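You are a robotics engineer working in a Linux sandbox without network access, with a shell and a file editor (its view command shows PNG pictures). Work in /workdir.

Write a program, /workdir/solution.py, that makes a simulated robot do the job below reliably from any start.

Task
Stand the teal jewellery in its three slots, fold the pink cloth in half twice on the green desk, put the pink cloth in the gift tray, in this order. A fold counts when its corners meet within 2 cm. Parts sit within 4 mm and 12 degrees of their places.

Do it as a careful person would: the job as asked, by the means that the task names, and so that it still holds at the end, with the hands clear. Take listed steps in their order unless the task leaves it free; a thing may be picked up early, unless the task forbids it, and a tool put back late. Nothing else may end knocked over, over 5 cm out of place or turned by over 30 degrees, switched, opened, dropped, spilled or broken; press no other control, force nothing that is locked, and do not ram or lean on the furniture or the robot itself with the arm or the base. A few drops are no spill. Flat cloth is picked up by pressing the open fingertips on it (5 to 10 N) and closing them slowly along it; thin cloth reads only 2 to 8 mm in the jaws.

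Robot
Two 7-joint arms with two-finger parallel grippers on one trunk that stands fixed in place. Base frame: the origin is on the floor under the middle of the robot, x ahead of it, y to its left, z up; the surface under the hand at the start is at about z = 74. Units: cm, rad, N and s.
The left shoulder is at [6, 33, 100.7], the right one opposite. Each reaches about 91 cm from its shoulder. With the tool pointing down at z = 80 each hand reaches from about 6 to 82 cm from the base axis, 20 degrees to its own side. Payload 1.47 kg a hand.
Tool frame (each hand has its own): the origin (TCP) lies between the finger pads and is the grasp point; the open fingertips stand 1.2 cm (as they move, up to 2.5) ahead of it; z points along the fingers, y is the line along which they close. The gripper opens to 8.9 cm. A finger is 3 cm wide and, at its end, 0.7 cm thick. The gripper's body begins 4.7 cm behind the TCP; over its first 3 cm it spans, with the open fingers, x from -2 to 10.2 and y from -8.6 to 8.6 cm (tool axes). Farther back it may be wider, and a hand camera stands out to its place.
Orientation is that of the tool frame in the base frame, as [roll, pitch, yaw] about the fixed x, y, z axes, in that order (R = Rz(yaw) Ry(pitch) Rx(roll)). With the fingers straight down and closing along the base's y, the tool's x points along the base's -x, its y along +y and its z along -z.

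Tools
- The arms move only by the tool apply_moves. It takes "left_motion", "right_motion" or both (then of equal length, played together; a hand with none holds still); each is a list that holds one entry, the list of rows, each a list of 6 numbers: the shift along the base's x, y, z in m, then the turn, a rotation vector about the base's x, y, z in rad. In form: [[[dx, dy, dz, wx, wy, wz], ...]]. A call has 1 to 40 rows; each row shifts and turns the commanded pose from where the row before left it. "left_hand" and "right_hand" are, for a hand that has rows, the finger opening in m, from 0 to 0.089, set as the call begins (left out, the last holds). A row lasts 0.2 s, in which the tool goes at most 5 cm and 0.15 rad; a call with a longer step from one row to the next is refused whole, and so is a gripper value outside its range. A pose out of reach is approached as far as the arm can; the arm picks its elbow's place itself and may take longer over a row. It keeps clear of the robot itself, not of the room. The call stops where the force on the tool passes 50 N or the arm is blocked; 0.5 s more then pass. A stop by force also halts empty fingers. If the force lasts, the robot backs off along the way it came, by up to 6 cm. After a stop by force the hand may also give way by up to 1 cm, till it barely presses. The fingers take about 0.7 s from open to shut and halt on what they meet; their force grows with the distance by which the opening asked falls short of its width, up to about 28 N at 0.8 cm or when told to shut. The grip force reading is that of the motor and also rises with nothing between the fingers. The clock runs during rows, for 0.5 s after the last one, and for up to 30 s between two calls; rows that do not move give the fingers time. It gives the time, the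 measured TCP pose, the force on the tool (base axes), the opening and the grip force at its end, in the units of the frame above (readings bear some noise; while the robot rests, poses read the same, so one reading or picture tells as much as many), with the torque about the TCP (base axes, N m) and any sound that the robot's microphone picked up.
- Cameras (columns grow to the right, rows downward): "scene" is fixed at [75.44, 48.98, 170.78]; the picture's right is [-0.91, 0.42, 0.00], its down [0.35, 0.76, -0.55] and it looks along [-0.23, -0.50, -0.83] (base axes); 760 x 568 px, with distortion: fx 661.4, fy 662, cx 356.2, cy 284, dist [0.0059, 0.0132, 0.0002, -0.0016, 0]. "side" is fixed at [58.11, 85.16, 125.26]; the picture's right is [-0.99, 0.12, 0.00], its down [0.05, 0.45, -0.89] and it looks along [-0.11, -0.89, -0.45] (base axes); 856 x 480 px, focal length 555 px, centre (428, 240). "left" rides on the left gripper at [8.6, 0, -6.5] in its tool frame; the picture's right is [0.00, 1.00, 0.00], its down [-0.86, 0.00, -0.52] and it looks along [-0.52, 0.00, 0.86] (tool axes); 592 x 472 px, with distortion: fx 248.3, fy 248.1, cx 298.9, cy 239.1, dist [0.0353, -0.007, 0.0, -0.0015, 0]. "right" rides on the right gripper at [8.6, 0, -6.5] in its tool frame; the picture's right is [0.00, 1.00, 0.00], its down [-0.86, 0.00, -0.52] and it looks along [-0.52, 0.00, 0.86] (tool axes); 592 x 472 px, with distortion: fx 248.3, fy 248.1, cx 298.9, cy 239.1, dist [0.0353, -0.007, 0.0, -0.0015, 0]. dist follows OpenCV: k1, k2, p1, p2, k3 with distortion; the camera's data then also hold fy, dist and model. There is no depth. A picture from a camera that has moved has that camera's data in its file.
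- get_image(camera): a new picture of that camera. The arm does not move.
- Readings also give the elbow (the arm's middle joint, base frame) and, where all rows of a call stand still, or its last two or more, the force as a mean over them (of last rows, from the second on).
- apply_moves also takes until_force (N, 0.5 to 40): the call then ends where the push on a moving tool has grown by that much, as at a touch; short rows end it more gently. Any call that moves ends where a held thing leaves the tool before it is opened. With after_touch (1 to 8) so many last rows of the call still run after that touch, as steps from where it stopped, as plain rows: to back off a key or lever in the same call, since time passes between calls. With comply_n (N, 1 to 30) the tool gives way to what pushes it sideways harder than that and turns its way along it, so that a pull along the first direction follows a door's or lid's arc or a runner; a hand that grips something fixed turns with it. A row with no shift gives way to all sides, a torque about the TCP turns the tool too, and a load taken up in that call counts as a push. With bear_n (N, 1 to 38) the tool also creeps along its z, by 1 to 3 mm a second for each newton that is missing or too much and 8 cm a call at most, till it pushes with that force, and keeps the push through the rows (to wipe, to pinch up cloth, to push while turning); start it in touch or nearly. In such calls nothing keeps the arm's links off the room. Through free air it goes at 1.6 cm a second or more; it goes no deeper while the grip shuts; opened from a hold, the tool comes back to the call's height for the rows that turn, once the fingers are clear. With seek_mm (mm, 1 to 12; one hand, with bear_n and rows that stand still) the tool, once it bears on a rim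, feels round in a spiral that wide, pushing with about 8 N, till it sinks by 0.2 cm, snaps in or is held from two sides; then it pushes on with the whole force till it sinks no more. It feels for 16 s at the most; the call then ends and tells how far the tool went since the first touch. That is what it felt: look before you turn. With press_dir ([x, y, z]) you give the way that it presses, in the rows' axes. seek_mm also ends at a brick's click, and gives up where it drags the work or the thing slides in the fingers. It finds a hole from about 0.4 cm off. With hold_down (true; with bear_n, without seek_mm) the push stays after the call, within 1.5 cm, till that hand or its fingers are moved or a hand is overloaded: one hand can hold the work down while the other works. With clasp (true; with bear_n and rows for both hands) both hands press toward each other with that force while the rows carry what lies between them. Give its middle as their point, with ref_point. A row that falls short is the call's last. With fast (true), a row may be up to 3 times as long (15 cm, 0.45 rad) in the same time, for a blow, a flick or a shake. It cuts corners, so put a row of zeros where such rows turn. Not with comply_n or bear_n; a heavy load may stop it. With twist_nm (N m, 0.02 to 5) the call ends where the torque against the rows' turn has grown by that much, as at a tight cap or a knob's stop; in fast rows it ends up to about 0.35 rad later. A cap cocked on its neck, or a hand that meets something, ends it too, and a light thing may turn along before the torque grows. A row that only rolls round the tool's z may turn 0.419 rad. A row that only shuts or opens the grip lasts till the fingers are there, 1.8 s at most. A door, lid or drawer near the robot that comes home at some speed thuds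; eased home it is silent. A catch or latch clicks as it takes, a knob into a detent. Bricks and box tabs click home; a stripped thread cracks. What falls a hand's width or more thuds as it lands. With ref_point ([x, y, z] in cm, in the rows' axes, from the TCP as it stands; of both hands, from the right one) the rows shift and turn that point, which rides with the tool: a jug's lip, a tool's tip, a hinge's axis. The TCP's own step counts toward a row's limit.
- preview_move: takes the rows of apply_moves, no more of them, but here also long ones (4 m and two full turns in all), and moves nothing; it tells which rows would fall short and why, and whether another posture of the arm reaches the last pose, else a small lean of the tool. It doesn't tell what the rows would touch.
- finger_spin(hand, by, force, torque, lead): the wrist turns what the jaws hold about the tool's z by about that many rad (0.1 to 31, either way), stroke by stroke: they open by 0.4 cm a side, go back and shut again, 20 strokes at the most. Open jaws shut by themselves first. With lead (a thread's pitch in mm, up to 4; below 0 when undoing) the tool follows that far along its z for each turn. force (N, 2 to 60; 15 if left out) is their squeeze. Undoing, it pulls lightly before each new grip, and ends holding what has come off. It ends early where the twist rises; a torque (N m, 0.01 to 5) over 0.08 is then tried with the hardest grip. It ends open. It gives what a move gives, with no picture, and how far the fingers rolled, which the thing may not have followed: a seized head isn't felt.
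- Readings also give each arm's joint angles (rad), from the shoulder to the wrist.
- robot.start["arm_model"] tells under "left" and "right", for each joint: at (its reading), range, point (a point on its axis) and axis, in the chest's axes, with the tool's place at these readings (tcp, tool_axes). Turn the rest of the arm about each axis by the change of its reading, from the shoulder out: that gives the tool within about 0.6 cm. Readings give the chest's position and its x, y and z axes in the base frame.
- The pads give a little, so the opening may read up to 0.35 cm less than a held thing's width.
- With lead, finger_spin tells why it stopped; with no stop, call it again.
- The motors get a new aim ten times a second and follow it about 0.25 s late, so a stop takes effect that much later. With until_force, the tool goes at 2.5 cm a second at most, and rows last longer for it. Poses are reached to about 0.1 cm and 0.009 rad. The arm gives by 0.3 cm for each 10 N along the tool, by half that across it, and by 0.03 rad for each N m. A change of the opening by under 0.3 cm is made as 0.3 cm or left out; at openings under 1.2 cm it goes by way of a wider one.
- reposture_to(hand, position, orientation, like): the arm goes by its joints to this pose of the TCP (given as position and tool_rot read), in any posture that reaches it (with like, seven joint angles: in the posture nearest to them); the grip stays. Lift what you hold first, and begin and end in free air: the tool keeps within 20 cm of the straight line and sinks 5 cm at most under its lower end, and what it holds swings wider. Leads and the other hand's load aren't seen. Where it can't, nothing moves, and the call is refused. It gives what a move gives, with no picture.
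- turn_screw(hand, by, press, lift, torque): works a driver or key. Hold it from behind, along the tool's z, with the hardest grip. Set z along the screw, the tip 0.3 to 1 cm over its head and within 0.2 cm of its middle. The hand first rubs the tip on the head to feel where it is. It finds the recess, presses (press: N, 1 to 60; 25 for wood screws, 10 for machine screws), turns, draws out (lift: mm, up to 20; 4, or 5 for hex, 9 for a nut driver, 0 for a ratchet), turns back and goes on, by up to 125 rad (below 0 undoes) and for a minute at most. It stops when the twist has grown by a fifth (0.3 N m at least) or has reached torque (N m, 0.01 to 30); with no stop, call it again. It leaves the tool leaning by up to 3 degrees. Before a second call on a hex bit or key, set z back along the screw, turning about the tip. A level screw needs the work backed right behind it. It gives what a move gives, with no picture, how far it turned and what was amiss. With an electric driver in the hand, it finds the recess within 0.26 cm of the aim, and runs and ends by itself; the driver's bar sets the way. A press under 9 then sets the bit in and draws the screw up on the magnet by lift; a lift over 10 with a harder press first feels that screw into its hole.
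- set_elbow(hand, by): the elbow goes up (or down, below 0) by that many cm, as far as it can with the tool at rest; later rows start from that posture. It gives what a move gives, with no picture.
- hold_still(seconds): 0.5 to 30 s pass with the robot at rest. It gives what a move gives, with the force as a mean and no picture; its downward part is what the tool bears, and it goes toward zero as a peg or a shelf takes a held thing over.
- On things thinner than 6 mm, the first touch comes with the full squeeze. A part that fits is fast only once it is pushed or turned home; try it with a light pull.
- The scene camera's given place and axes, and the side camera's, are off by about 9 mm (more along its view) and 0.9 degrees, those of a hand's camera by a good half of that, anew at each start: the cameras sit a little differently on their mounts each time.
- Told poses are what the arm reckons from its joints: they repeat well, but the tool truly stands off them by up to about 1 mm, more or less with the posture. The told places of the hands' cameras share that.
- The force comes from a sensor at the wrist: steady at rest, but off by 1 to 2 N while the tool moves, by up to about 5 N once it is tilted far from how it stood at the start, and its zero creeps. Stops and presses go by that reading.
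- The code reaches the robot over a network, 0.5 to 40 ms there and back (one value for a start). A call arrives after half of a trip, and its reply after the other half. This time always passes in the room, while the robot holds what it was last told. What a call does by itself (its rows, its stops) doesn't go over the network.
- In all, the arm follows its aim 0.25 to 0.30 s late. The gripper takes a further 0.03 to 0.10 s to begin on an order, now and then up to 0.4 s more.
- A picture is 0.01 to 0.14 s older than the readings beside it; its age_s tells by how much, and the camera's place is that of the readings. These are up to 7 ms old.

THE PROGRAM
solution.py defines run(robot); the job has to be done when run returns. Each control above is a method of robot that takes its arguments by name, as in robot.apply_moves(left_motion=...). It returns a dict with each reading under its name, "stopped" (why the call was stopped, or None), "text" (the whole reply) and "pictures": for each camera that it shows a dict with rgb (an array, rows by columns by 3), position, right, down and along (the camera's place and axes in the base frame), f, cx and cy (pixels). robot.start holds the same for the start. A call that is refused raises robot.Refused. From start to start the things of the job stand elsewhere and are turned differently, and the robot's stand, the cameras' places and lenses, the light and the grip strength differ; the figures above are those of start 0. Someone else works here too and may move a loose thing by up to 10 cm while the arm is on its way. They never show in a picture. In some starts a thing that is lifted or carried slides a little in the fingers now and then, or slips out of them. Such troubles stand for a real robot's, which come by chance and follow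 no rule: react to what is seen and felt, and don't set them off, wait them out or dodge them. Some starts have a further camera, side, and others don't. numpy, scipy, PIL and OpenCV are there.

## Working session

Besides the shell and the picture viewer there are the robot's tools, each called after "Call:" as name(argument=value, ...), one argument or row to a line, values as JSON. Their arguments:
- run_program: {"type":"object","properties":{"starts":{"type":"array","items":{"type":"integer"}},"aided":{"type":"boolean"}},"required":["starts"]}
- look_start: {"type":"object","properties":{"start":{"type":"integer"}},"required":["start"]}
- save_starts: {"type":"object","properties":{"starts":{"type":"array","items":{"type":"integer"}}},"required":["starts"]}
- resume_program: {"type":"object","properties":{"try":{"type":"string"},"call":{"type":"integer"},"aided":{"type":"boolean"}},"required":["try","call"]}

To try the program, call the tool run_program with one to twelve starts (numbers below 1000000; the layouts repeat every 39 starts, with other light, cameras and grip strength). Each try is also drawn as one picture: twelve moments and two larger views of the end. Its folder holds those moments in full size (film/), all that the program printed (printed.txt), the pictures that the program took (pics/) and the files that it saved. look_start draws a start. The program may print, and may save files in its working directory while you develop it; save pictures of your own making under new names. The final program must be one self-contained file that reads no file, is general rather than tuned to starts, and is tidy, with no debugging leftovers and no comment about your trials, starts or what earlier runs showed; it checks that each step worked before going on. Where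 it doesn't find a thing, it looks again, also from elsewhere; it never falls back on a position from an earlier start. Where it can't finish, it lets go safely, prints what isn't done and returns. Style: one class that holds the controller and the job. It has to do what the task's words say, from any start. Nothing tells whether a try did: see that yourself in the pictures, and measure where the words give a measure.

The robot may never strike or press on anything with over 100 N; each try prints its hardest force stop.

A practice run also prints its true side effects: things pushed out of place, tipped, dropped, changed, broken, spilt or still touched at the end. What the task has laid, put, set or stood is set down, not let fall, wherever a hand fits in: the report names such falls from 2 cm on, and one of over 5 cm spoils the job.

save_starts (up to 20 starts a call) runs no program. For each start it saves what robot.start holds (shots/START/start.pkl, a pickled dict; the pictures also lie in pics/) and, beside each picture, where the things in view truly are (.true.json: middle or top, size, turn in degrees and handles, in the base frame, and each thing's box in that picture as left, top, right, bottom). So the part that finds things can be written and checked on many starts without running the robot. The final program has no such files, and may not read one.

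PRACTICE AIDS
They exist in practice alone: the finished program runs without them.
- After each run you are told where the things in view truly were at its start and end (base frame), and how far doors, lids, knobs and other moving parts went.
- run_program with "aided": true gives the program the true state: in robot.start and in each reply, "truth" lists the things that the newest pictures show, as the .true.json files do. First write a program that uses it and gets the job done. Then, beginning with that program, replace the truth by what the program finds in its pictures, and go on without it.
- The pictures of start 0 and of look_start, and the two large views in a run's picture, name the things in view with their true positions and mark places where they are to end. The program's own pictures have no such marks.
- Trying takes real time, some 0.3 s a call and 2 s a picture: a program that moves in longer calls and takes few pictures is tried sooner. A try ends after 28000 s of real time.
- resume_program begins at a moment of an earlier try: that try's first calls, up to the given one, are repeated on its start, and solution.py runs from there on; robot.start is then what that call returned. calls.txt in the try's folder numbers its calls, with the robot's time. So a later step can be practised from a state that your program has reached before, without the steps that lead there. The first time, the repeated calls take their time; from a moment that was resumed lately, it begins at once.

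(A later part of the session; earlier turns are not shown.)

```bash
cd /workdir; cat dev/part_cloth.py
```

```text
    # -------------------------------------------------------- seeing the cloth

    def bench(self):
        """The middle of the front edge of the desk's free part."""
        desk = self.pose["desk"]
        taken = max(place(self.pose[name], np.array([(-x, y, 0), (x, y, 0), (x, -y, 0), (-x, -y, 0)]))[:, 1].max()
                    for name, (x, y) in (("tray", TRAY_HALF), ("rest", REST_HALF)))
        return np.array([desk[0] - DESK_HALF[0], min(max(taken + 22, 0), desk[1] + DESK_HALF[1] - 17), DESK_Z])

    def cloth_outline(self, views, z=DESK_Z + 0.2):
        """The outline of the cloth as all the views show it, as evenly spaced points going anticlockwise, or None."""
        desk, cell = self.pose["desk"], 0.125
        low, high = desk[:2] - DESK_HALF - 4, desk[:2] + DESK_HALF + 4
        pink, other = False, False
        for view in views:
            _, here, free = self.from_above(view, low, high, cell, z, "pink", "free")
            pink, other = pink | here & free, other | ~here & free
        contours = cv2.findContours(grow(grow(pink & ~other, 3), -3).astype(np.uint8), cv2.RETR_EXTERNAL,
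                                    cv2.CHAIN_APPROX_NONE)[0]
        contour = max(contours, key=cv2.contourArea, default=None)
        if contour is None or cv2.contourArea(contour) * cell ** 2 < 30:
            return None
        points = gaussian_filter1d(low + contour[:, 0, ::-1] * cell, 1.5, axis=0, mode="wrap")
        way = np.r_[0, np.cumsum(np.linalg.norm(np.diff(points, axis=0), axis=1))]
        even = np.arange(0, way[-1], 0.2)
        return np.c_[np.interp(even, way, points[:, 0]), np.interp(even, way, points[:, 1]), np.full(len(even), z)]

    def look_at_cloth(self):
        """The cloth's outline, looked for on the free part of the desk first."""
        bench = self.bench()
        for left, right in ((14, -14), (14, -40), (26, -55)):
            goals = {hand: (bench + [10, aside, 30], tool(0, np.radians(32))) for hand, aside in zip(SIDE, (left, right))}
            self.travel(goals, width=OPEN)
            for hand in SIDE:
                if self.twisted(hand):
                    self.unwind(hand, *goals[hand])
            outline = self.cloth_outline([self.picture(hand) for hand in SIDE])
            if outline is not None and outline[:, 1].mean() > bench[1] + right - 12:
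                return outline
        raise RuntimeError("the cloth was not found")

    @staticmethod
    def tips(outline):
        """The points at which an outline juts out, each with its angle and the direction inward."""
        before, after = np.roll(outline, 14, 0) - outline, np.roll(outline, -14, 0) - outline
        angles = (heading(before.T) - heading(after.T)) % (2 * np.pi)
        sharpest = angles == minimum_filter1d(angles, 21, mode="wrap")
        return [dict(point=outline[i], angle=angles[i], inward=unit(heading(after[i]) + angles[i] / 2))
                for i in np.flatnonzero(sharpest & (angles < 2.4))]

    @staticmethod
    def quadrangle(outline):
        """The corners at which the four sides of an outline would meet, anticlockwise from the near left one."""
        corners = np.c_[cv2.boxPoints(cv2.minAreaRect(np.float32(outline[:, :2]))), np.full(4, DESK_Z)]
        corners = corners[np.argsort((heading((corners - corners.mean(0)).T) - np.pi / 2) % (2 * np.pi))]
        for _ in range(2):
            lines = []
            for start, end in zip(corners, np.roll(corners, -1, 0)):
                along, inward, _ = unplace((*start[:2], heading(end - start)), outline).T
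                length = np.linalg.norm(end - start)
                side = (abs(along - length / 2) < 0.4 * length) & (inward < np.ptp(inward) / 4)
                points = outline[side] if side.sum() > 5 else np.array([start, end])
                dx, dy, x, y = cv2.fitLine(np.float32(points[:, :2]), cv2.DIST_L12, 0, 0.01, 0.01).ravel()
                lines.append(np.cross([x, y, 1], [x + dx, y + dy, 1]))
            meetings = np.cross(np.roll(lines, 1, 0), lines)
            corners[:, :2] = meetings[:, :2] / meetings[:, 2:]
        return corners

    def neat(self, outline, folds):
        """Whether an outline is that of the cloth lying flat, folded so many times with its corners together."""
        corners = self.quadrangle(outline)
        excess = np.linalg.norm(np.roll(corners, -1, 0) - corners, axis=1) - np.tile(FOLDED[folds], 2)
        blunt = np.linalg.norm(corners[:, None] - outline, axis=2).min(1)
        self.note("NEAT", folds, excess, blunt)
        return excess.min() > -1.8 and excess.max() < 1.3 and blunt.max() < 1.8

    # -------------------------------------------------------- holding the cloth

    def leaning(self, hand, point, facing, toward=None, wish=0, most=70):
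        """The tool pose that brings the shut fingertips to a point, tilted as nearly as wished, and what it spares."""
        tilts = sorted(range(0, most + 1, 5), key=lambda tilt: abs(tilt - wish))
        poses = (tips_on(point, tool(facing, tilt, toward)) for tilt in np.radians(tilts))
        return max(((pose, min(self.spare(hand, *pose, 4), 2)) for pose in poses), key=lambda option: option[1])

    def unhindered(self, position, axes, opening):
        """Whether the hand, with its fingertips on the cloth, is over the desk and clear of what stands there."""
        tips = position + np.array([(x, y * opening / 2, TIP) for x in (-FINGER, FINGER) for y in (-1, 0, 1)]) @ axes.T
        body = position + hull(opening) @ axes.T
        return (self.on_desk(tips, 0.3).all() and (tips[:, 2] - self.ground(None, tips, 1.3)).min() > -1
                and (body[:, 2] - self.ground(None, body, 3)).min() > 0.5)

    def plan_pinch(self, hand, point, facing):
        """A tool pose that pinches a point, facing as nearly as it can as wished, or None."""
        for aside in np.radians([0, 20, -20, 40, -40, 60, -60]):
            pose, spare = self.leaning(hand, at(point, self.ground(None, point[None])[0]), facing + aside, most=35)
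            if spare > 1 and self.unhindered(*pose, 5):
                return pose
        return None

    def fingertips(self, hand):
        return self.position(hand) + TIP * self.axes(hand)[:, 2]

    def holding(self, hands=SIDE):
        return [hand for hand in hands if 0.11 < self.opening(hand) < 1.8]

    def press(self, poses, push):
        """Lower the fingertips onto the cloth and bear on it; the options that keep the push up."""
        self.move({hand: [(p + 0.2 * UP, axes)] for hand, (p, axes) in poses.items()}, step=0.5, until_force=3)
        pressing = dict(bear_n=push, press_dir=[0, 0, -1])
        self.grip(poses, None, **pressing)
        return pressing

    def hover(self, poses, height, **options):
        """Bring the hands to a height above tool poses; true if they get there."""
        self.move({hand: [(p + height * UP, axes)] for hand, (p, axes) in poses.items()}, step=2.5, **options)
        return all(self.arrived(hand, p + height * UP, 0.8) for hand, (p, _) in poses.items())

    def pinch(self, poses, opening, push):
        """Press the open fingertips on the cloth, shut them along it and lift a little; the hands that hold it."""
        self.travel({hand: (p + 6 * UP, axes) for hand, (p, axes) in poses.items()}, width=opening)
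        if self.hover(poses, 1.2):
            self.grip(poses, 0, rows=1, **self.press(poses, push))
        self.move({hand: [(at(self.position(hand), p[2] + 2.5), None)] for hand, (p, _) in poses.items()}, step=0.8)
        return self.holding(poses)

    def smooth_out(self, poses):
        """Set pinched cloth down and part the fingers and the hands along it, which draws its ridges flat."""
        self.hover(poses, 1.2)
        pressing = self.press(poses, 4)
        apart = (len(poses) - 1) * 2.4 * unit(np.pi / 2)
        self.move({hand: [(self.position(hand) + SIDE[hand] * apart, None)] for hand in poses},
                  step=0.5, width=5, **pressing)
        self.move({hand: [(self.position(hand) + 7 * UP, None)] for hand in poses}, step=2.5)

    def carry(self, path, grips, **options):
        """Move the hands' middle through points, each hand at its (offset, facing); true if they keep the cloth.

        A leaning hand goes a little lower, since its pinch lifts the place from which the cloth hangs.
        """
        paths = {}
        for hand, (offset, facing) in grips.items():
            poses = (self.leaning(hand, point + offset, facing, bearing(hand, point + offset))[0] for point in path)
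            paths[hand] = [(p - (p[2] > DESK_Z + 12) * 1.8 * axes[0, 2] * UP, axes) for p, axes in poses]
        self.move(paths, **options)
        return self.holding(grips) == list(grips)

    # ------------------------------------------------------ spreading the cloth

    def plan_pair(self, left, right):
        """Tool poses by which the two hands pinch two tips of the outline, or None."""
        line = unit(heading(left["point"] - right["point"]))
        facing = wrap(heading(line) - np.pi / 2)
        poses = {hand: self.plan_pinch(hand, tip["point"] + 2.7 * tip["inward"] - SIDE[hand] * 1.3 * line, facing)
                 for hand, tip in (("left", left), ("right", right))}
        if abs(facing) > 1.9 or None in poses.values():
            return None
        hulls = [(p + hull(4.4) @ axes.T) @ line for p, axes in poses.values()]
        return poses if hulls[0].min() - hulls[1].max() > 1.5 else None

    def choose_pair(self, outline, held):
        """The tool poses for the two tips that are most likely the ends of one hem, or None."""
        options = []
        for left, right in permutations(self.tips(outline), 2):
            line = left["point"] - right["point"]
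            length = np.linalg.norm(line)
            between = np.linspace(left["point"], right["point"], 20)
            score = np.mean(np.linalg.norm(between[:, None] - outline, axis=2).min(1) < 1) - abs(length - CLOTH) / 5
            score -= sum(abs(tip["angle"] - 1.65) for tip in (left, right)) / 1.5
            score += 0.1 * line[1] / length + 0.3 * (np.cross(line, outline.mean(0) - right["point"])[2] > 0)
            if len(held) == 2 and all(min(np.linalg.norm(tip["point"] - p) for p in held) < 6 for tip in (left, right)):
                score -= 2
            options.append((score, left, right))
        for score, *pair in sorted(options, key=lambda option: -option[0]):
            poses = self.plan_pair(*pair)
            if poses:
                self.note("pair", score, *(np.r_[tip["point"][:2], tip["angle"]] for tip in pair))
                return poses
        return None

    def choose_spot(self, outline):
        """The tool pose for the tip that juts out farthest, or else for any spot within the outline."""
        middle = outline.mean(0)
        tips = sorted(self.tips(outline), key=lambda tip: 4 * tip["angle"] - np.linalg.norm(tip["point"] - middle))
        spots = [tip["point"] + 3.3 * tip["inward"] for tip in tips]
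        spots += [middle + way * (point - middle) for way in (0.3, 0.6, 0.8) for point in outline[::15]]
        for spot in spots:
            for hand in sorted(SIDE, key=lambda hand: np.linalg.norm(spot - SHOULDER[hand])):
                pose = self.plan_pinch(hand, spot, bearing(hand, spot))
                if pose:
                    return {hand: pose}
        raise RuntimeError("the cloth is out of reach")

    def lay_out(self, grips, path, end):
        """Draw the hanging cloth along a path, then down to `end`, and smooth it out there."""
        ends = ({hand: self.plan_pinch(hand, end - back * unit(0) + offset, facing)
                 for hand, (offset, facing) in grips.items()} for back in range(15))
        poses = next((poses for poses in ends if None not in poses.values()), None)
        if poses is None:
            raise RuntimeError("there is no room to spread the cloth")
        end = np.mean([at(p + TIP * axes[:, 2], DESK_Z) for p, axes in poses.values()], 0)
        if self.carry(path[:1], grips, step=2.5):
            self.call("hold_still", seconds=0.5)
            self.peek()
            if self.carry([*path[1:], end + 3 * unit(heading(path[-1] - end)) + 2.5 * UP], grips, step=2):
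                self.smooth_out(poses)

    def spread_by_one(self, hand):
        """Let the cloth hang from one hand and lay it out across the free part of the desk."""
        bench, other = self.bench(), "left" if hand == "right" else "right"
        self.grip([other], 4, rows=1)
        self.travel({other: (HOME[other] + [0, 8 * SIDE[other], 0], tool(0))})
        start = at((min(bench[0] + 37, 78), bench[1] + 10 * SIDE[hand]), DESK_Z)
        end = at((max(bench[0] + 7, 33), bench[1] - 10 * SIDE[hand]), DESK_Z)
        grips = {hand: (0 * UP, swing_and_facing(self.axes(hand))[1])}
        if self.carry([at(self.fingertips(hand), DESK_Z + height) for height in (15, 40)], grips, step=3):
            self.lay_out(grips, [start + 39 * UP, start + (end - start) / 4 + 32 * UP], end)

    def spread_by_two(self, middle):
        """Lift the cloth in both hands, pull it taut between them and lay it out.

        Cloth that trails behind the hands is drawn over the desk's front edge, which combs its hem straight.
        Cloth that trails beyond them is drawn toward the robot, gently enough for the hem to land unrolled.
        """
        left, right = (self.fingertips(hand) for hand in SIDE)
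        turned = heading(left - right) - np.pi / 2
        facings = {hand: swing_and_facing(self.axes(hand))[1] - turned for hand in SIDE}

        def grips(span):
            return {hand: (SIDE[hand] * span / 2 * unit(np.pi / 2), facings[hand]) for hand in SIDE}

        bench, span = self.bench(), np.linalg.norm(left - right)
        if (middle - left) @ unit(turned) < 0:
            high, *path, end = bench + np.array([(10, 0, 31), (-1.5, 0, 28), (-1.5, 0, 13), (10, 0, 9), (33, 0, 0)])
        else:
            start, end = (at((x, bench[1]), DESK_Z) for x in (min(bench[0] + 41, 87), max(bench[0] + 4.5, 31)))
            high = bench + [25, 0, 31]
            path = start + np.array([(0, 0, 26), (0, 0, 23.3), (-8, 0, 21.4), (-15, 0, 19.5), (-21, 0, 15.5)])
        self.move({hand: [(self.position(hand) + 8 * UP, None)] for hand in SIDE}, step=3)
        if len(self.holding()) == 2 and self.carry([high], grips(span - 1.5), step=3):
            if self.move({hand: [(self.position(hand) + grips(38 - span)[hand][0], None)] for hand in SIDE},
                         step=0.25, until_force=2.5):
                self.grip([min(SIDE, key=self.opening)], 4)
            span = (self.fingertips("left") - self.fingertips("right"))[1] - 1.0
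            self.note("span", span, self.force("left"), self.force("right"))
        if len(self.holding()) == 2:
            self.lay_out(grips(span), path, end)

    def spread(self, outline, held):
        """Take the cloth by its likeliest corners and lay it out anew; where the hands let go of it."""
        poses = self.choose_pair(outline, held) or self.choose_spot(outline)
        self.go_home(*(hand for hand in SIDE if hand not in poses))
        hands = self.pinch(poses, 4.4, 7)
        for hand, (position, axes) in poses.items():
            if hand not in hands:
                self.pinch({hand: (position + 0.8 * unit(heading(outline.mean(0) - position)), axes)}, 5, 12)
        if len(self.holding(poses)) == 2:
            self.spread_by_two(outline.mean(0))
        if len(self.holding(poses)) == 1:
            self.spread_by_one(*self.holding(poses))
        return [at(self.fingertips(hand), DESK_Z) for hand in poses]

    # -------------------------------------------------------- folding the cloth

    def plan_crease(self, hand, point, facing, opening):
        """The most upright tool pose that pinches a point with that facing, or None."""
        for tilt in np.radians(range(0, 31, 5)):
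            for back in (0, np.pi):
                pose = tips_on(at(point, DESK_Z), tool(facing, tilt, facing + back))
                if self.spare(hand, *pose, opening) > 1.5 and self.unhindered(*pose, opening):
                    return pose
        return None

    def draw_down(self, paths, way, beyond):
        """Draw the hanging cloth down along tool paths, let go and brush its crease flat."""
        self.call("hold_still", seconds=0.5)
        self.peek()
        self.move(paths, step=1.8)
        self.peek()
        self.grip(paths, 2.3)
        self.move({hand: [(self.position(hand) + beyond * way + rise * UP, None) for rise in (0, 9)] for hand in paths},
                  step=1.8)

    def lay_doubled(self, grips, opening):
        """Let the cloth hang doubled from its pinched crease and lay it so on the free part of the desk."""
        bench, hang, way = self.bench(), CLOTH / 2 + 0.7 - opening / 2, -unit(0)
        end = at((max(bench[0] + 7, 38), bench[1]), DESK_Z)
        run = min(end[0] + 28, bench[0] + 38, 80) - end[0]
        points = [end - left * way + height * UP for left, height in
                  ((run, hang + 2), (0.65 * run, hang - 1.5), (0.45 * run, hang - 5), (4, 2), (0, 1.2))]
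        paths = {hand: [self.leaning(hand, point + offset, facing, 0, wish=30)[0] for point in points]
                 for hand, (offset, facing) in grips.items()}
        self.move({hand: [(at(self.position(hand), path[0][0][2]), None), path[0]] for hand, path in paths.items()}, step=2.5)
        self.draw_down(paths, way, opening / 2 + 2)

    def first_fold(self, corners):
        """Lift the cloth by the middles of its left and right hems and lay it down doubled; false if out of reach."""
        left, right = (corners[0] + corners[3]) / 2, (corners[1] + corners[2]) / 2
        line = unit(heading(left - right))
        poses = {hand: self.plan_crease(hand, point - SIDE[hand] * 2.3 * line, heading(SIDE[hand] * line), 4)
                 for hand, point in (("left", left), ("right", right))}
        if None in poses.values():
            return False
        if len(self.pinch(poses, 4, 7)) == 2:
            span = np.linalg.norm(self.fingertips("left") - self.fingertips("right"))
            self.lay_doubled({hand: (SIDE[hand] * span / 2 * unit(np.pi / 2), SIDE[hand] * np.pi / 2) for hand in SIDE}, 4)
        return True

    def second_fold(self, corners):
        """Lift the strip by its middle and lay it down doubled; false if out of reach."""
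        facing = heading(corners[2] + corners[3] - corners[0] - corners[1])
        for hand, other in (("right", "left"), ("left", "right")):
            pose = self.plan_crease(hand, corners.mean(0), facing, 8)
            if pose:
                self.go_home(other)
                if self.pinch({hand: pose}, 8, 14):
                    self.lay_doubled({hand: (-7 * unit(np.pi / 2), -SIDE[hand] * np.pi / 2)}, 8)
                return True
        return False

    def plan_packing(self, across):
        """The best way over the tray's side into the compartment for a tool that faces across it: merit, poses, way."""
        tray, plans = self.pose["tray"], []
        for way in (tray[2], tray[2] + np.pi):
            points = [place(tray, COMPARTMENT) + gone * unit(way) + height * UP
                      for gone, height in ((-12, 15), (-12, 12), (-7, 10.8), (-3, 7), (1, 3), (4.3, 1))]
            poses, spares = zip(*(self.leaning("right", p, way + across, bearing("right", p)) for p in points))
            body = poses[-1][0] + 3 * unit(way) + hull(2.3) @ poses[-1][1].T
            clear = (body[:, 2] - self.ground(None, body, 3)).min()
            upright = sum(-axes[2, 2] for _, axes in poses)
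            plans.append((min(*spares, clear) + upright - np.cos(way) / 20, poses, unit(way)))
        return max(plans, key=lambda plan: plan[0])

    def pack(self, corners):
        """Lift the folded cloth by its last crease and draw it into the compartment; false if out of reach."""
        crease = (corners[0] + corners[1]) / 2
        body = unit(heading(corners.mean(0) - crease))
        pinches = {across: self.plan_crease("right", crease + 2.2 * body, heading(-body) + across, 6)
                   for across in (np.pi / 2, -np.pi / 2)}
        across = max(filter(pinches.get, pinches), key=lambda across: self.plan_packing(across)[0], default=None)
        if across is None:
            return False
        self.go_home("left")
        if self.pinch({"right": pinches[across]}, 6, 14):
            here = self.position("right")
            self.go("right", (here + 5 * body + 6 * UP, None), (at(here + 7 * body, DESK_Z + 24), None), step=2.5)
            _, poses, way = self.plan_packing(across)
            self.go("right", (at(poses[0][0], DESK_Z + 24), poses[0][1]), poses[0], step=2.5)
            self.note("tray seen", self.pose["tray"], self.fit(self.picture("right"), "tray", self.pose["tray"], share=0.3))
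            self.draw_down({"right": poses[1:]}, way, 3)
        return True

    def packed(self):
        """Look whether the cloth lies folded in the tray's compartment."""
        self.grip(["right"], OPEN, rows=1)
        self.locate("tray", "right")
        target, views = place(self.pose["tray"], COMPARTMENT), []
        for facing in (-0.9, 0.9):
            self.travel({"right": self.viewpoint("right", target, bearing("right", target) + facing, 22)})
            views.append(self.picture("right"))
        outline = self.cloth_outline(views, COMPARTMENT[2] + 0.3)
        if outline is None:
            return False
        inside = np.abs(unplace(self.pose["tray"], outline) - COMPARTMENT)[:, :2].max() < 10.1
        return self.neat(outline, 2) and inside

    def fold_and_pack(self):
        """Go from stage to stage, each time looking at the result, and start over where it is not neat."""
        folds, held = 0, []
        for _ in range(12):
            outline = self.look_at_cloth()
            folds = next((count for count in range(folds, -1, -1) if self.neat(outline, count)), None)
            if folds is None or not (self.first_fold, self.second_fold, self.pack)[folds](self.quadrangle(outline)):
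                folds, held = 0, self.spread(outline, held)
            elif folds < 2:
                folds += 1
            elif self.packed():
                return
        raise RuntimeError("the cloth could not be folded neatly")
```

```bash
cd /workdir; cat dev/part_vision.py dev/part_tail.py dev/part_debug.py dev/build.py
```

```text
    # -------------------------------------------------------------- pictures

    def picture(self, hand):
        return self.view(hand, self.call("get_image", camera=hand)["pictures"][hand])

    def view(self, hand, shot):
        """A hand camera's picture with its lens, its colour masks and the part that the fingers leave free."""
        rgb = np.asarray(shot["rgb"], np.float32)
        red, blue, _ = np.moveaxis(shades(cv2.GaussianBlur(rgb, (0, 0), 0.8)), -1, 0)
        view = dict(hand=hand, rgb=rgb, position=np.array(shot["position"]), lens=shot.get("dist", np.zeros(5)),
                    axes=Rotation.from_matrix([shot["right"], shot["down"], shot["along"]]).as_matrix(),
                    focal=np.array([shot["f"], shot.get("fy", shot["f"])]), centre=np.array([shot["cx"], shot["cy"]]),
                    teal=red < -0.3, pink=(red > 0.2) & (red + 2 * blue > 0.15),
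                    green=(abs(red + 0.06) < 0.15) & (abs(blue + 0.14) < 0.14) & (rgb[..., 1] > 50))
        free = np.zeros(rgb.shape[:2], np.uint8)
        free[1:int(0.85 * len(free)), 1:-1] = 1
        gap = self.opening(hand) / 2
        tip = tip_at(2 * gap) + 0.55
        finger = [(gap - 0.5, tip), (gap + 1.3, tip), (gap - 0.5, -5), (gap / 2 + 7, -5), (gap / 2 + 5, -2.5)]
        for side in (-1, 1):
            corners = np.array([(x, side * y, z) for x in (-2, 2) for y, z in finger])
            pixels = self.project(view, self.position(hand) + corners @ self.axes(hand).T)
            cv2.fillConvexPoly(free, cv2.convexHull(pixels[pixels[:, 1] > 0].astype(np.int32)), 0)
        view["free"] = free > 0
        view["bare"] = view["free"] & ~grow(view["teal"] | view["pink"], 2)
        return view

    def camera(self, view, mount=None):
        """Place and axes of the camera, corrected for how it sits on its mount."""
        mount = self.mount[view["hand"]] if mount is None else mount
        return view["position"] + mount[:3] @ view["axes"], turn(mount[3:]).T @ view["axes"]

    def project(self, view, points, mount=None):
        eye, axes = self.camera(view, mount)
        local = (points - eye) @ axes.T
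        x, y = np.moveaxis(local[..., :2] / np.maximum(local[..., 2:], 1e-3), -1, 0)
        k1, k2, p1, p2, k3 = view["lens"]
        r = np.minimum(x * x + y * y, 3)
        gain = 1 + r * (k1 + r * (k2 + r * k3))
        bent = np.stack([x * gain + 2 * p1 * x * y + p2 * (r + 2 * x * x),
                         y * gain + 2 * p2 * x * y + p1 * (r + 2 * y * y)], -1)
        return np.where((r < 3)[..., None], bent * view["focal"] + view["centre"], -999)

    @staticmethod
    def sample(image, pixels):
        """Colours or mask values at a two-dimensional array of pixel positions."""
        values = cv2.remap(image.astype(np.float32), pixels.astype(np.float32), None, cv2.INTER_LINEAR)
        return values > 0.5 if image.dtype == bool else values

    def from_above(self, view, low, high, cell, z, *layers):
        """A grid of points at height z, and layers of the picture as they look there."""
        xs, ys = np.arange(low[0], high[0], cell), np.arange(low[1], high[1], cell)
        grid = np.stack(np.meshgrid(xs, ys, [z], indexing="ij"), -1)[:, :, 0]
        pixels = self.project(view, grid)
        return [grid] + [self.sample(view[layer], pixels) for layer in layers]

    def on_desk(self, points, margin=0.0):
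        return (np.abs(unplace(self.pose["desk"], points)[..., :2]) < np.array(DESK_HALF) - margin).all(-1)

    def match(self, view, name, centre, span, yaws, cell):
        """The pose near `centre` at which the thing's looks correlate best with the picture, and how well."""
        z, patches = LOOKS[name]
        radius = np.hypot(*patches[0][1])
        low, high = centre[:2] - span - radius, centre[:2] + span + radius
        grid, rgb, seen = self.from_above(view, low, high, cell, z, "rgb", "bare")
        seen = (seen & self.on_desk(grid)).astype(np.float32)
        image = shades(rgb) * seen[..., None]
        half = int(radius / cell)
        window = grid[:2 * half + 1, :2 * half + 1] - grid[half, half]

        def slide(layer, stencil):
            return cv2.matchTemplate(np.ascontiguousarray(layer), stencil.astype(np.float32), cv2.TM_CCORR)

        best = (None, -1.0)
        for yaw in yaws:
            local = (window @ turn(UP * yaw))[..., :2]
            looks, inside = np.zeros(window.shape), np.zeros(window.shape[:2])
            for middle, size, colour in patches:
                patch = (np.abs(local - middle) < size).all(-1)
                looks[patch], inside[patch] = shades(colour), 1
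            count = slide(seen, inside) + 1
            image_sum = np.array([slide(image[..., k], inside) for k in range(3)])
            looks_sum = np.array([slide(seen, looks[..., k]) for k in range(3)])
            shared = slide(image, looks) - (image_sum * looks_sum).sum(0) / count
            image_spread = slide((image ** 2).sum(-1), inside) - (image_sum ** 2).sum(0) / count
            looks_spread = slide(seen, (looks ** 2).sum(-1)) - (looks_sum ** 2).sum(0) / count
            spread = np.sqrt(np.abs(np.maximum(image_spread, looks_spread / 4) * looks_spread)) + 1e-2
            score = shared / spread * np.minimum(count / inside.sum() / 0.6, 1)
            i, j = np.unravel_index(np.argmax(score), score.shape)
            if score[i, j] > best[1]:
                best = (np.r_[grid[i + half, j + half, :2], yaw], score[i, j])
        return best

    def edges(self, view, name, pose, reach):
        """Where the picture shows the points of a thing's outline, looked for within `reach` of that pose."""
        eye = unplace(pose, self.camera(view)[0])
        model = []
        for middle, half, z_without, z_within, step in OUTLINES[name]:
            for k in range(4):
                out, along = unit(k * np.pi / 2), unit((k + 1) * np.pi / 2)
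                depth, length = half[k % 2], half[1 - k % 2]
                z = z_without if (eye - at(middle, 0)) @ out > depth else z_within
                if z is not None:
                    offsets = np.linspace(-0.85, 0.85, int(np.clip(4 * length, 1, 24)) + 2)[1:-1] * length
                    model += [np.r_[at(middle, z) + depth * out + o * along, out, step, depth] for o in offsets]
        local, out, step, depth = np.split(np.array(model), [3, 6, 9], axis=1)
        points, out = place(pose, local), out @ turn(UP * pose[2]).T
        pixels = self.project(view, points)
        along = self.project(view, points + 0.05 * np.cross(UP, out)) - pixels
        along /= np.linalg.norm(along, axis=1, keepdims=True) + 1e-9
        across = along[:, ::-1] * [-1, 1]
        scale = (across * (self.project(view, points + 0.05 * out) - pixels)).sum(1, keepdims=True) / 0.05
        across *= np.sign(scale)
        offsets = np.arange(-24, 24.1, 0.5)
        near = np.abs(offsets) <= np.maximum(np.minimum(reach, depth) * np.abs(scale), 2)
        scan = pixels[:, None] + offsets[:, None] * across[:, None]
        colours = np.mean([self.sample(view["rgb"], scan + k * along[:, None]) for k in (-1.5, -0.5, 0.5, 1.5)], 0)
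        slope = -2 * gaussian_filter1d((colours * step[:, None]).sum(-1), 1.6, axis=1, order=1)
        peak = np.argmax(np.where(near, slope, -np.inf), 1).clip(1, len(offsets) - 2)
        before, top, after = (slope[np.arange(len(peak)), peak + k] for k in (-1, 0, 1))
        offset = offsets[peak] + 0.25 * (before - after) / np.minimum(before - 2 * top + after, -1e-6)
        visible = (self.sample(view["bare"], scan) | ~near).all(1)
        found = visible & (top > 2) & (top >= before) & (top >= after)
        return dict(view=view, name=name, local=local[found], across=across[found], visible=visible.sum(),
                    pixels=(pixels + offset[:, None] * across)[found])

    def misfit(self, edges, pose, mount=None):
        pixels = self.project(edges["view"], place(pose, edges["local"]), mount)
        return ((pixels - edges["pixels"]) * edges["across"]).sum(1)

    def fit(self, view, name, pose, reaches=(0.8, 0.4, 0.2), share=0.55):
        """The thing's pose from its edges in one picture, or None if too few of them agree."""
        for reach in reaches:
            edges, start = self.edges(view, name, pose, reach), pose
            if len(edges["local"]) < 12:
                return None
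            pose = least_squares(lambda p: np.r_[self.misfit(edges, p), (p - start) * [1, 1, 10]], start,
                                 loss="cauchy").x
        return pose if (np.abs(self.misfit(edges, pose)) < 1.5).sum() > share * edges["visible"] else None

    def search(self, view, name):
        """The thing's pose anywhere on the desk, or None."""
        yaws = np.radians(np.arange(0, 360 if name == "tray" else 180, 6))
        pose, score = self.match(view, name, self.pose["desk"], np.array(DESK_HALF), yaws, 0.5)
        if score < 0.6:
            return None
        pose = self.match(view, name, pose, 1.5, pose[2] + np.radians([-4, -2, 0, 2, 4]), 0.25)[0]
        pose = self.fit(view, name, pose, share=0.3)
        if pose is not None and name == "rest":
            flipped = pose + [0, 0, np.pi]
            if name in self.pose:
                return pose if np.cos(pose[2] - self.pose[name][2]) > 0 else flipped
            return max(pose, flipped, key=lambda p: sum(self.likeness(view, n, *self.stand(n, p)) for n in PIECES))
        return pose

    def find_desk(self, views):
        """The desk's pose, from where its front part parts green from the rest best, then from its edges."""
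        cell, border, votes = 0.5, 12, 0
        for view in views:
            grid, green, bare = self.from_above(view, (8, -95), (95, 75), cell, DESK_Z, "green", "bare")
            votes = votes + np.where(green, 1.0, -1.0) * bare
        front = np.ones((2 * border, int(2 * DESK_HALF[1] / cell)), np.float32)
        stencil = np.pad(front, ((border, 0), (border, border)), constant_values=-1)
        score = cv2.matchTemplate(np.sign(votes).astype(np.float32), stencil, cv2.TM_CCORR)
        i, j = np.unravel_index(np.argmax(score), score.shape)
        pose = np.r_[grid[i + border, j + border, :2] + DESK_HALF, 0]
        fits = [self.fit(view, "desk", pose, (2, 0.8, 0.4), 0.3) for view in views]
        fits = [fit for fit in fits if fit is not None]
        return np.mean(fits, 0) if fits else None

    def calibrate(self, views):
        """Fit the camera mounts and the poses of desk, rest and tray to all pictures together."""
        names, sightings = list(OUTLINES), []
        for view in views:
            for name in names:
                pose = self.pose[name]
                if name != "desk":
                    pose, score = self.match(view, name, pose, 2.5, pose[2] + np.radians([-2, 0, 2]), 0.25)
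                    if score < 0.55:
                        continue
                pose = self.fit(view, name, pose, (2, 0.8, 0.4) if name == "desk" else (0.8, 0.4, 0.2), 0.3)
                if pose is not None:
                    sightings.append(self.edges(view, name, pose, 0.25))

        def unpack(x):
            return dict(zip(SIDE, x[:12].reshape(2, 6))), dict(zip(names, x[12:].reshape(-1, 3)))

        def misfits(x):
            mounts, poses = unpack(x)
            return np.concatenate([mount / MOUNT_SPREAD for mount in mounts.values()]
                                  + [self.misfit(e, poses[e["name"]], mounts[e["view"]["hand"]]) for e in sightings])

        x = np.concatenate([*self.mount.values(), *(self.pose[name] for name in names)])
        for loss in ("soft_l1", "cauchy"):
            x = least_squares(misfits, x, loss=loss, f_scale=0.8, x_scale="jac", max_nfev=40).x
            self.mount, self.pose = unpack(x)
            sightings = [self.edges(e["view"], e["name"], self.pose[e["name"]], 0.25) for e in sightings]

    def overview(self, hand, y):
        return np.array([self.pose["desk"][0] - 15, y, 104.5]), tool(0, np.radians(25))

    def locate(self, name, hand):
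        """Find the rest or the tray anew: from above its last place, then from across the desk."""
        middle = self.pose["desk"][1]
        poses = [self.overview(hand, middle + SIDE[hand] * y) for y in (20, 5, 32)]
        if name in self.pose:
            target = at(self.pose[name], DESK_Z)
            poses.insert(0, self.viewpoint(hand, target, bearing(hand, target), 24))
        for goal in poses:
            self.travel({hand: goal})
            pose = self.search(self.picture(hand), name)
            if pose is not None:
                self.pose[name] = pose
                return
        raise RuntimeError(f"the {name} was not found")

    def survey(self):
        """Find the desk, the rest and the tray, and learn how the hand cameras sit on their mounts."""
        views = [self.view(hand, self.now["pictures"][hand]) for hand in SIDE]
        for hand in SIDE:
            self.unwind(hand, np.array([36, 22 * SIDE[hand], 105.0]), tool(0, np.radians(20)))
            views.append(self.picture(hand))
        desk = self.find_desk(views)
        if desk is None:
            raise RuntimeError("the desk was not found")
        self.pose["desk"] = desk
        things = {"left": "rest", "right": "tray"}
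        self.travel({hand: self.overview(hand, desk[1] + 22 * SIDE[hand]) for hand in SIDE})
        for hand, name in things.items():
            views.append(self.picture(hand))
            pose = self.search(views[-1], name)
            if pose is None:
                self.locate(name, hand)
            else:
                self.pose[name] = pose
        for facing in (-1.3, 1.3):
            self.travel({hand: self.viewpoint(hand, at(self.pose[name], REST_Z), facing, 17)
                         for hand, name in things.items()})
            views += [self.picture(hand) for hand in SIDE]
        self.calibrate(views)
        self.origin = dict(self.pose)

    # ------------------------------------------------------------------- job

    def let_go(self):
        """Lower whatever the hands still hold till it touches, and release it."""
        for hand in SIDE:
            if self.opening(hand) > 0.11 and self.now[hand + "_gripper_force"] > 6:
                self.go(hand, (at(self.position(hand), DESK_Z + TIP), None), step=0.5, until_force=3)
                self.grip([hand], min(self.opening(hand) + 2, OPEN))
                self.shift(hand, 9 * UP)

    def run(self):
        try:
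            self.survey()
            self.stand_jewellery()
            self.todo.pop(0)
            self.park_rest()
            self.fold_and_pack()
            self.put_back()
        except (RuntimeError, self.robot.Refused) as trouble:
            print(f"Stopped: {trouble}. Not done: {'; '.join(self.todo)}.")
            self.let_go()
        self.go_home(*SIDE)


def run(robot):
    Job(robot).run()

import pickle, time, traceback
np.set_printoptions(precision=2, suppress=True, linewidth=200)
class Dev(Job):
    def __init__(self, robot):
        super().__init__(robot); self.n = 0; self.T = {}; self.calls = 0; self.t0 = time.time()
        self.f = open('log.txt', 'w', buffering=1); self.see(robot.start)
    def see(self, o):
        if o.get('truth'): self.T.update({t['name']: t for t in o['truth']})
    def note(self, *a):
        print(f"{self.now['clock']:6.1f} #{self.calls}", *[np.round(x, 2) if isinstance(x, (float, np.ndarray)) else x for x in a], file=self.f)
    def call(self, control, **k):
        o = super().call(control, **k); self.see(o); self.calls += 1
        hs = [h for h in SIDE if h + '_motion' in k or k.get('hand') == h]
        for h in hs:
            print(f"   {self.now['clock']:6.1f} #{self.calls} {control[:5]} {h[0]} n{len(k.get(h + '_motion', [[]])[0])}", self.position(h), 'F', self.force(h), 'w', self.opening(h), self.now[h + '_gripper_force'],
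                  'q', np.array(self.now[h + '_joint angles']), (o.get('stopped') or '')[:70], *[l[:110] for l in o['text'].split('\n') if 'reach' in l or 'sound' in l or 'heard' in l or 'short' in l], file=self.f)
        return o
    def view(self, hand, shot):
        v = super().view(hand, shot); self.n += 1; v['n'] = self.n
        cv2.imwrite(f'p{self.n:03d}_{hand}.jpg', shot['rgb'][..., ::-1], [cv2.IMWRITE_JPEG_QUALITY, 92])
        state = {k: x for k, x in self.now.items() if k.startswith(('left_', 'right_', 'clock'))}
        pickle.dump(dict(shot, hand=hand, state=state, truth=dict(self.T), mount=dict(self.mount), pose=dict(self.pose), origin=dict(self.origin), calls=self.calls), open(f'p{self.n:03d}_{hand}.pkl', 'wb'))
        c = self.T.get('pink cloth')
        for nm in PIECES:
            t = self.T.get('teal resin ' + nm)
            if t and hand == 'right' and np.linalg.norm(np.array(t['centre']) - self.position(hand)) < 7: self.note('true offset', nm, (np.array(t['centre']) - self.position(hand)) @ self.axes(hand), t['tilt'])
        self.note('pic', self.n, hand, *([c['own_corners'], c['lies_open']] if c and self.cloth_log else []))
        return v
    cloth_log = False; k = 0; peeks = False
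    def peek(self):
        self.note('peek', self.corners().round(1).tolist(), *[np.r_[self.fingertips(h), self.axes(h)[0, 2]] for h in self.holding()])
        if not self.peeks: return
        cam = 'side' if 'side' in self.robot.start['pictures'] else 'scene'
        self.k += 1; cv2.imwrite(f'c{self.k:02d}_{cam}.jpg', self.call('get_image', camera=cam)['pictures'][cam]['rgb'][..., ::-1])
    @staticmethod
    def area(outline): return cv2.contourArea(np.float32(outline[:, :2]))
    def corners(self): return np.array(self.T['pink cloth']['own_corners']) if 'pink cloth' in self.T else np.zeros((0, 3))
    top = None; story = []
    def px(self, p): return int((self.top_c[1] + 25 - p[1]) * 8), int((self.top_c[0] + 25 - p[0]) * 8)
    def save_top(self): cv2.imwrite(self.top_f, self.top[..., ::-1])
    def cloth_outline(self, views, *a, **k):
        o = super().cloth_outline(views, *a, **k)
        c = self.top_c = np.array([self.pose['desk'][0], self.bench()[1] if o is None else o[:, 1].mean()])
        im = self.top = np.ascontiguousarray(self.from_above(views[0], c - 25, c + 25, 0.125, 74.2, 'rgb')[1][::-1, ::-1].clip(0, 255).astype(np.uint8))
        if o is not None:
            for p in o[::4]: cv2.circle(im, self.px(p), 0, (255, 255, 255), -1)
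            for t in self.tips(o): cv2.circle(im, self.px(t['point']), 3, (255, 255, 0), 1)
            cv2.putText(im, f"{self.area(o) / CLOTH ** 2:.2f}", (330, 22), 0, 0.7, (255, 255, 255), 2)
        for i, q in enumerate(self.corners()): cv2.circle(im, self.px(q), 2, (0, 0, 255), -1); cv2.putText(im, str(i), self.px(q), 0, 0.6, (0, 0, 255), 2)
        self.k += 1; self.top_f = f'c{self.k:02d}_top.jpg'; self.save_top()
        pickle.dump(dict(outline=o, corners=self.corners(), pose=dict(self.pose), pics=[v['n'] for v in views], calls=self.calls), open(self.top_f[:-3] + 'pkl', 'wb'))
        self.note('TOP', self.k, None if o is None else self.area(o) / CLOTH ** 2, self.corners().round(1).tolist(), self.gaps() if len(self.corners()) else '')
        self.story.append(None if o is None else round(self.area(o) / CLOTH ** 2, 2))
        return o
    def pinch(self, poses, opening, *a, **k):
        if self.top is not None:
            for h, (p, R) in poses.items():
                for sd in (-1, 1): cv2.line(self.top, *[self.px(p + R @ [x, sd * opening / 2, TIP]) for x in (-1.5, 1.5)], (0, 255, 0) if h == 'left' else (0, 255, 255), 2)
            self.save_top()
        r = super().pinch(poses, opening, *a, **k); self.note('PINCH', r, *[self.opening(h) for h in poses]); return r
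    def restore(self, run):
        import glob
        P = pickle.load(open(sorted(glob.glob(f'/workdir/runs/{run}/p[0-9]*.pkl'))[-1], 'rb'))
        self.mount, self.pose, self.origin = P['mount'], P['pose'], P['origin']
    def variant(self):
        import json
        V = json.load(open('/workdir/dev/variants.json')); json.dump(V[1:], open('/workdir/dev/variants.json', 'w')); return V[0]
    def gaps(self):
        C = self.corners()[:, :2]; return [round(float(np.linalg.norm(C[i] - C[k])), 1) for i, k in ((0, 1), (1, 2), (2, 3), (3, 0), (0, 2), (1, 3))]
    def quick_start(self):
        HOLDS['rest'] = (6.0, [((4, 0, 74.4), 0), ((7, 0, 74.4), np.pi)])
        self.survey(); self.go_home('left'); self.park_rest(); self.note('bench', self.bench())
    def calibrate(self, views):
        super().calibrate(views); self.note('mount', self.mount, self.pose)
def run(robot):
    job = Dev(robot)
    try: MAIN(job)
    except Exception: traceback.print_exc(file=job.f); print(traceback.format_exc()[-400:])
    job.note('real', time.time() - job.t0)
def MAIN(job): job.run()
#!/usr/bin/env python3
"""build.py final | dev [extra.py]"""
import sys,re
d='/workdir/dev/'
s=''.join(open(d+f'part_{p}.py').read() for p in('head','motion','vision','jewel','cloth','tail'))
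if sys.argv[1]=='final':
    s=re.sub(r'^ *self\.(note|peek)\(.*\)\n','',s,flags=re.M)
    open(d+'job_final.py','w').write(s)
else:
    s+=open(d+'part_debug.py').read()
    open(d+'job.py','w').write(s)
    for f in sys.argv[2:]: s+='\n'+open(f).read()
open('/workdir/solution.py','w').write(s)
```

```bash
cd /workdir; cat dev/x7.py dev/x8.py dev/x10.py dev/x1.py dev/tops.py dev/snaps.py; cat dev/variants.json
```

```text
def swung(facing, *swings):
    v = sum(t * unit(a) for t, a in swings)
    return tool(facing, np.linalg.norm(v), heading(v))
def snap(j, h='left'):
    im = j.call('get_image', camera=h)['pictures'][h]['rgb']; j.k += 1
    cv2.imwrite(f'h{j.k:02d}.jpg', im[150:330, 180:420, ::-1])
def fold2(j, q, v):
    far, near = (q[2] + q[3]) / 2, (q[0] + q[1]) / 2
    line = unit(heading(far - near)); lean = dict(left=np.radians(v.get('lf', 5)), right=np.radians(v.get('ln', 20)))
    ins = dict(left=v.get('inf', 2.2), right=v.get('inn', 2.2)); w = v['w']
    poses = {}; flip = dict(left=0, right=v.get('flip', 0) * np.pi)
    for h, p in (('left', far), ('right', near)):
        f = heading(SIDE[h] * line); R = tool(f + flip[h], -lean[h], f)
        P, _ = tips_on(at(p - SIDE[h] * ins[h] * line + [0, v.get('dy', 0), 0], DESK_Z), R)
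        P += unit(f) * abs(np.clip(-7.5 * R[2, 0], -FINGER, FINGER)) * 0.6
        poses[h] = (P, R)
    j.travel({h: (p + 7 * UP + 5 * SIDE[h] * line, R) for h, (p, R) in poses.items()}, width=w)
    j.travel({h: (p + 6 * UP, R) for h, (p, R) in poses.items()}); j.hover(poses, 1.2)
    if v.get('seq'):
        R_ = {'right': poses['right']}; L_ = {'left': poses['left']}
        j.grip(R_, 0, rows=1, **j.press(R_, v['f'])); snap(j); j.peek()
        j.grip(L_, v['seq'], rows=1)
        pr = j.press(L_, v['f']); snap(j); j.grip(L_, 0, rows=1, **pr)
    else:
        snap(j); pr = j.press(poses, v['f']); snap(j); j.grip(poses, 0, rows=1, **pr)
    snap(j); j.peek()
    j.move({h: [(at(j.position(h), p[2] + 2.5), None)] for h, (p, _) in poses.items()}, step=0.8); snap(j)
    span = np.linalg.norm((j.fingertips('left') - j.fingertips('right'))[:2]) + v.get('taut', 0)
    way = unit(v.get('way', -np.pi / 2)); ln = unit(heading(way) + np.pi / 2)
    bench = j.bench(); hang = CLOTH / 2 + 0.7 - w / 2
    end = at(v['end'], DESK_Z); run = v.get('len', 22)
    pts = [end - l * way + z * UP for l, z in ((run, hang + 2), (0.65 * run, hang - 1.5), (0.45 * run, hang - 5), (4, 2), (0, 1.2))]
    paths = {}
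    for h in SIDE:
        f = heading(SIDE[h] * ln); R = swung(f + flip[h], (-lean[h], f), (np.radians(v.get('trail', 0)), heading(-way)))
        paths[h] = [(p + SIDE[h] * span / 2 * ln - TIP * R[:, 2] + 1.0 * np.sin(lean[h]) * UP, R) for p in pts]
    j.move({h: [(at(j.position(h), path[0][0][2]), None), path[0]] for h, path in paths.items()}, step=2.5)
    j.draw_down(paths, way, w / 2 + 2)
    j.move({h: [(j.position(h) + 4 * SIDE[h] * ln, None)] for h in SIDE})
def MAIN(j):
    v = j.variant(); j.restore(v['run']); j.note(v)
    q = j.quadrangle(pickle.load(open(f"/workdir/runs/{v['run']}/{v['top']}_top.pkl", 'rb'))['outline'])
    fold2(j, q, v); j.look_at_cloth()
    print(v, j.gaps())
def swung(facing, *swings):
    v = sum(t * unit(a) for t, a in swings)
    return tool(facing, np.linalg.norm(v), heading(v))
def snap(j, h='right'):
    im = j.call('get_image', camera=h)['pictures'][h]['rgb']; j.k += 1
    cv2.imwrite(f'h{j.k:02d}.jpg', im[150:330, 180:420, ::-1])
def square(j):
    """corner list from the open corner, anticlockwise"""
    o = j.look_at_cloth(); j.neat(o, 2); q = j.quadrangle(o)
    return np.roll(q, -np.argmin(np.linalg.norm(q - j.corners().mean(0), axis=1)), 0)
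def transfer(j, q, v):
    # q[0] open corner, q[2] centre corner; crease 2 is q[2]-q[3] here
    a, b = (q[2], q[3]) if v.get('side', 2) == 2 else (q[2], q[1])
    crease = a + (b - a) * v.get('along', 0.5)
    body = unit(heading(q.mean(0) - (a + b) / 2)) if v.get('along', 0.5) else unit(heading(q.mean(0) - a))
    w = v['w']; facing = nearest_facing(body, bearing('right', crease))
    P, R = tips_on(at(crease + v['inset'] * body, DESK_Z), tool(facing))
    j.go_home('left')
    poses = {'right': (P, R)}
    j.travel({'right': (P + 6 * UP, R)}, width=w); j.hover(poses, 1.2); snap(j)
    pr = j.press(poses, v['f']); snap(j)
    if v.get('stage'): j.grip(poses, w / 2, rows=1, **pr); snap(j)
    j.grip(poses, 0, rows=1, **pr); snap(j)
    j.go('right', (at(j.position('right'), P[2] + 2.5), None), step=0.8); snap(j); j.note('PINCH', j.opening('right'))
    here = j.position('right'); hang = v.get('hang', 11.5)
    j.go('right', (here + 5 * body + 6 * UP, None), (at(here + 7 * body, DESK_Z + 24), None), step=2.5)
    way = -body; end = at(crease, DESK_Z) + 1.5 * body
    R2 = swung(facing, (np.radians(v.get('trail', 0)) + 1e-6, heading(body)))
    path = [(end - l * way + z * UP - TIP * R2[:, 2], R2) for l, z in ((16.3, hang + 3.5), (16.3, hang + 0.5), (11.3, hang - 0.7), (7.3, 7), (3.3, 3), (0, 1))]
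    j.go('right', path[0], step=2.5)
    j.draw_down({'right': path[1:]}, way, 3)
def MAIN(j):
    v = j.variant(); j.restore(v['run']); j.peeks = False; j.note(v)
    j.shift('left', np.array([-2, 12, 6])); j.shift('right', np.array([0, -8, 10])); j.go_home('left'); j.go_home('right')
    q = square(j)
    for k in range(v.get('n', 2)):
        transfer(j, q, v); q = square(j); print(j.gaps(), np.linalg.norm(np.roll(q, -1, 0) - q, axis=1).round(1))
def snap(j, h='right'):
    im = j.call('get_image', camera=h)['pictures'][h]['rgb']; j.k += 1
    cv2.imwrite(f'h{j.k:02d}.jpg', im[110:380, 120:480, ::-1])
def scene(j, c):
    S = j.call('get_image', camera='scene')['pictures']['scene']; d = c - S['position']; z = d @ S['along']
    u, w = int(S['cx'] + S['f'] * d @ S['right'] / z), int(S['cy'] + S['f'] * d @ S['down'] / z); j.k += 1
    cv2.imwrite(f'h{j.k:02d}.jpg', np.pad(S['rgb'], ((100, 100), (100, 100), (0, 0)))[w + 40:w + 160, u + 20:u + 180, ::-1])
def square(j):
    o = j.look_at_cloth(); j.neat(o, 2); q = j.quadrangle(o)
    return np.roll(q, -np.argmin(np.linalg.norm(q - j.corners().mean(0), axis=1)), 0)
def relay(j, C, H, inward, v):
    s, w = v.get('s', 7.3), v['w']; along = unit(heading(H - C)); p = at((C + H) / 2 + (s - 7.3) * along + v.get('inset', 0) * inward, DESK_Z)
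    way = -inward; facing = nearest_facing(inward, bearing('right', p)); P, R = tips_on(p, tool(facing))
    j.go_home('left'); poses = {'right': (P, R)}
    j.travel({'right': (P + 6 * UP, R)}, width=w); j.hover(poses, 1.2); j.grip(poses, 0, rows=1, **j.press(poses, v['f']))
    snap(j); j.peek(); j.note('W', j.opening('right'), j.now['right_gripper_force'])
    end = at(v['end'], DESK_Z); lock = np.radians(v['lock']); hang = v.get('hang', 15.1 - w / 2); run = v.get('len', 22)
    turned = v.get('turn', 0); way2 = turn(UP * turned) @ way
    def pose(q, t, k=1): R = tool(facing + k * turned, t, heading(way) + k * turned); return q - TIP * R[:, 2], R
    back = inward if v.get('inset') else 0 * UP
    j.go('right', pose(p + 2 * UP, 0, 0), pose(p + 5 * UP + 2 * back, lock, 0), pose(p + (hang + 3) * UP + 7 * back, lock, 0), pose(end - run * way2 + (hang + 3) * UP, lock), step=2)
    j.call('hold_still', seconds=0.5); scene(j, end - run * way2 + 8 * UP); snap(j); j.note('W', j.opening('right'), j.now['right_gripper_force'])
    j.draw_down({'right': [pose(end - l * way2 + z * UP, t) for l, z, t in ((0.9 * run, hang + 0.5, lock), (0.68 * run, hang - 1.2, lock), (0.45 * run, hang - 5, lock / 2), (4, 2.2, 0), (0, 1.1, np.radians(v.get('last', 0))))]}, way2, w / 2 + v.get('brush', 2))
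def MAIN(j):
    V = j.variant(); j.restore(V['run']); j.note(V)
    q = j.quadrangle(pickle.load(open(f"/workdir/runs/{V['run']}/{V['top']}_top.pkl", 'rb'))['outline'])
    C, H = (q[0] + q[1]) / 2, (q[2] + q[3]) / 2; inward = unit(heading(H - C) + V.get('sign', 1) * np.pi / 2)
    for v in V['ops']:
        relay(j, C, H, inward, v); q = square(j); print(v, j.gaps(), np.linalg.norm(np.roll(q, -1, 0) - q, axis=1).round(1))
        C, H = q[2], q[v.get('next', 3)]; inward = unit(heading(H - C) + np.pi / 2); inward *= np.sign((q[0] - C) @ inward)
def MAIN(j):
    j.quick_start()
    try: j.fold_and_pack()
    finally: print(j.story, j.gaps())
"""tops.py run [kind]: one row per start"""
import sys,glob,cv2,numpy as np
kind=sys.argv[2] if len(sys.argv)>2 else 'top'; cols=int(sys.argv[3]) if len(sys.argv)>3 else 5
rows=[]
for d in sorted(glob.glob(f'/workdir/runs/{sys.argv[1]}*')):
    fs=sorted(glob.glob(d+'/c*_top.jpg')) if kind=='top' else sorted(glob.glob(d+'/c*_s*.jpg'))
    W=1600//cols; ims=[]
    for f in fs:
        im=cv2.imread(f); H=W if kind=='top' else W*2//3
        im=cv2.resize(im,(W,H),interpolation=cv2.INTER_AREA); cv2.putText(im,d.split('start')[1]+' '+f.split('/')[-1][:3],(3,16),0,0.55,(0,255,255),2); ims.append(im)
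    while len(ims)%cols: ims.append(ims[0]*0)
    rows+=[np.hstack(ims[i:i+cols]) for i in range(0,len(ims),cols)]
cv2.imwrite('/workdir/view/'+('a' if kind=='top' else 'b')+'.png',np.vstack(rows))
import sys,glob,cv2,numpy as np
rows=[]
for r in sys.argv[1:]:
    d=glob.glob(f'/workdir/runs/{r}_*')[0]; row=[]
    for f in sorted(glob.glob(d+'/[ch][0-9]*.jpg'),key=lambda f:int(f.split('/')[-1][1:3])):
        im=cv2.imread(f)
        if 'top' in f:
            if not row and rows and False: continue
            if not row: continue
            g=cv2.cvtColor(im,cv2.COLOR_BGR2RGB).astype(int); m=np.argwhere(g[...,0]>g[...,1]*1.3+10); c=np.clip(np.median(m,0).astype(int),95,305)
            row.append(cv2.resize(im[c[0]-95:c[0]+95,c[1]-95:c[1]+95],(210,210))); rows.append(np.hstack(row)); row=[]
        else: row.append(cv2.resize(im,(280,210),interpolation=cv2.INTER_CUBIC))
W=max(r.shape[1] for r in rows)
cv2.imwrite('/workdir/view/a.png',np.vstack([np.pad(r,((0,0),(0,W-r.shape[1]),(0,0))) for r in rows]))
[]
```

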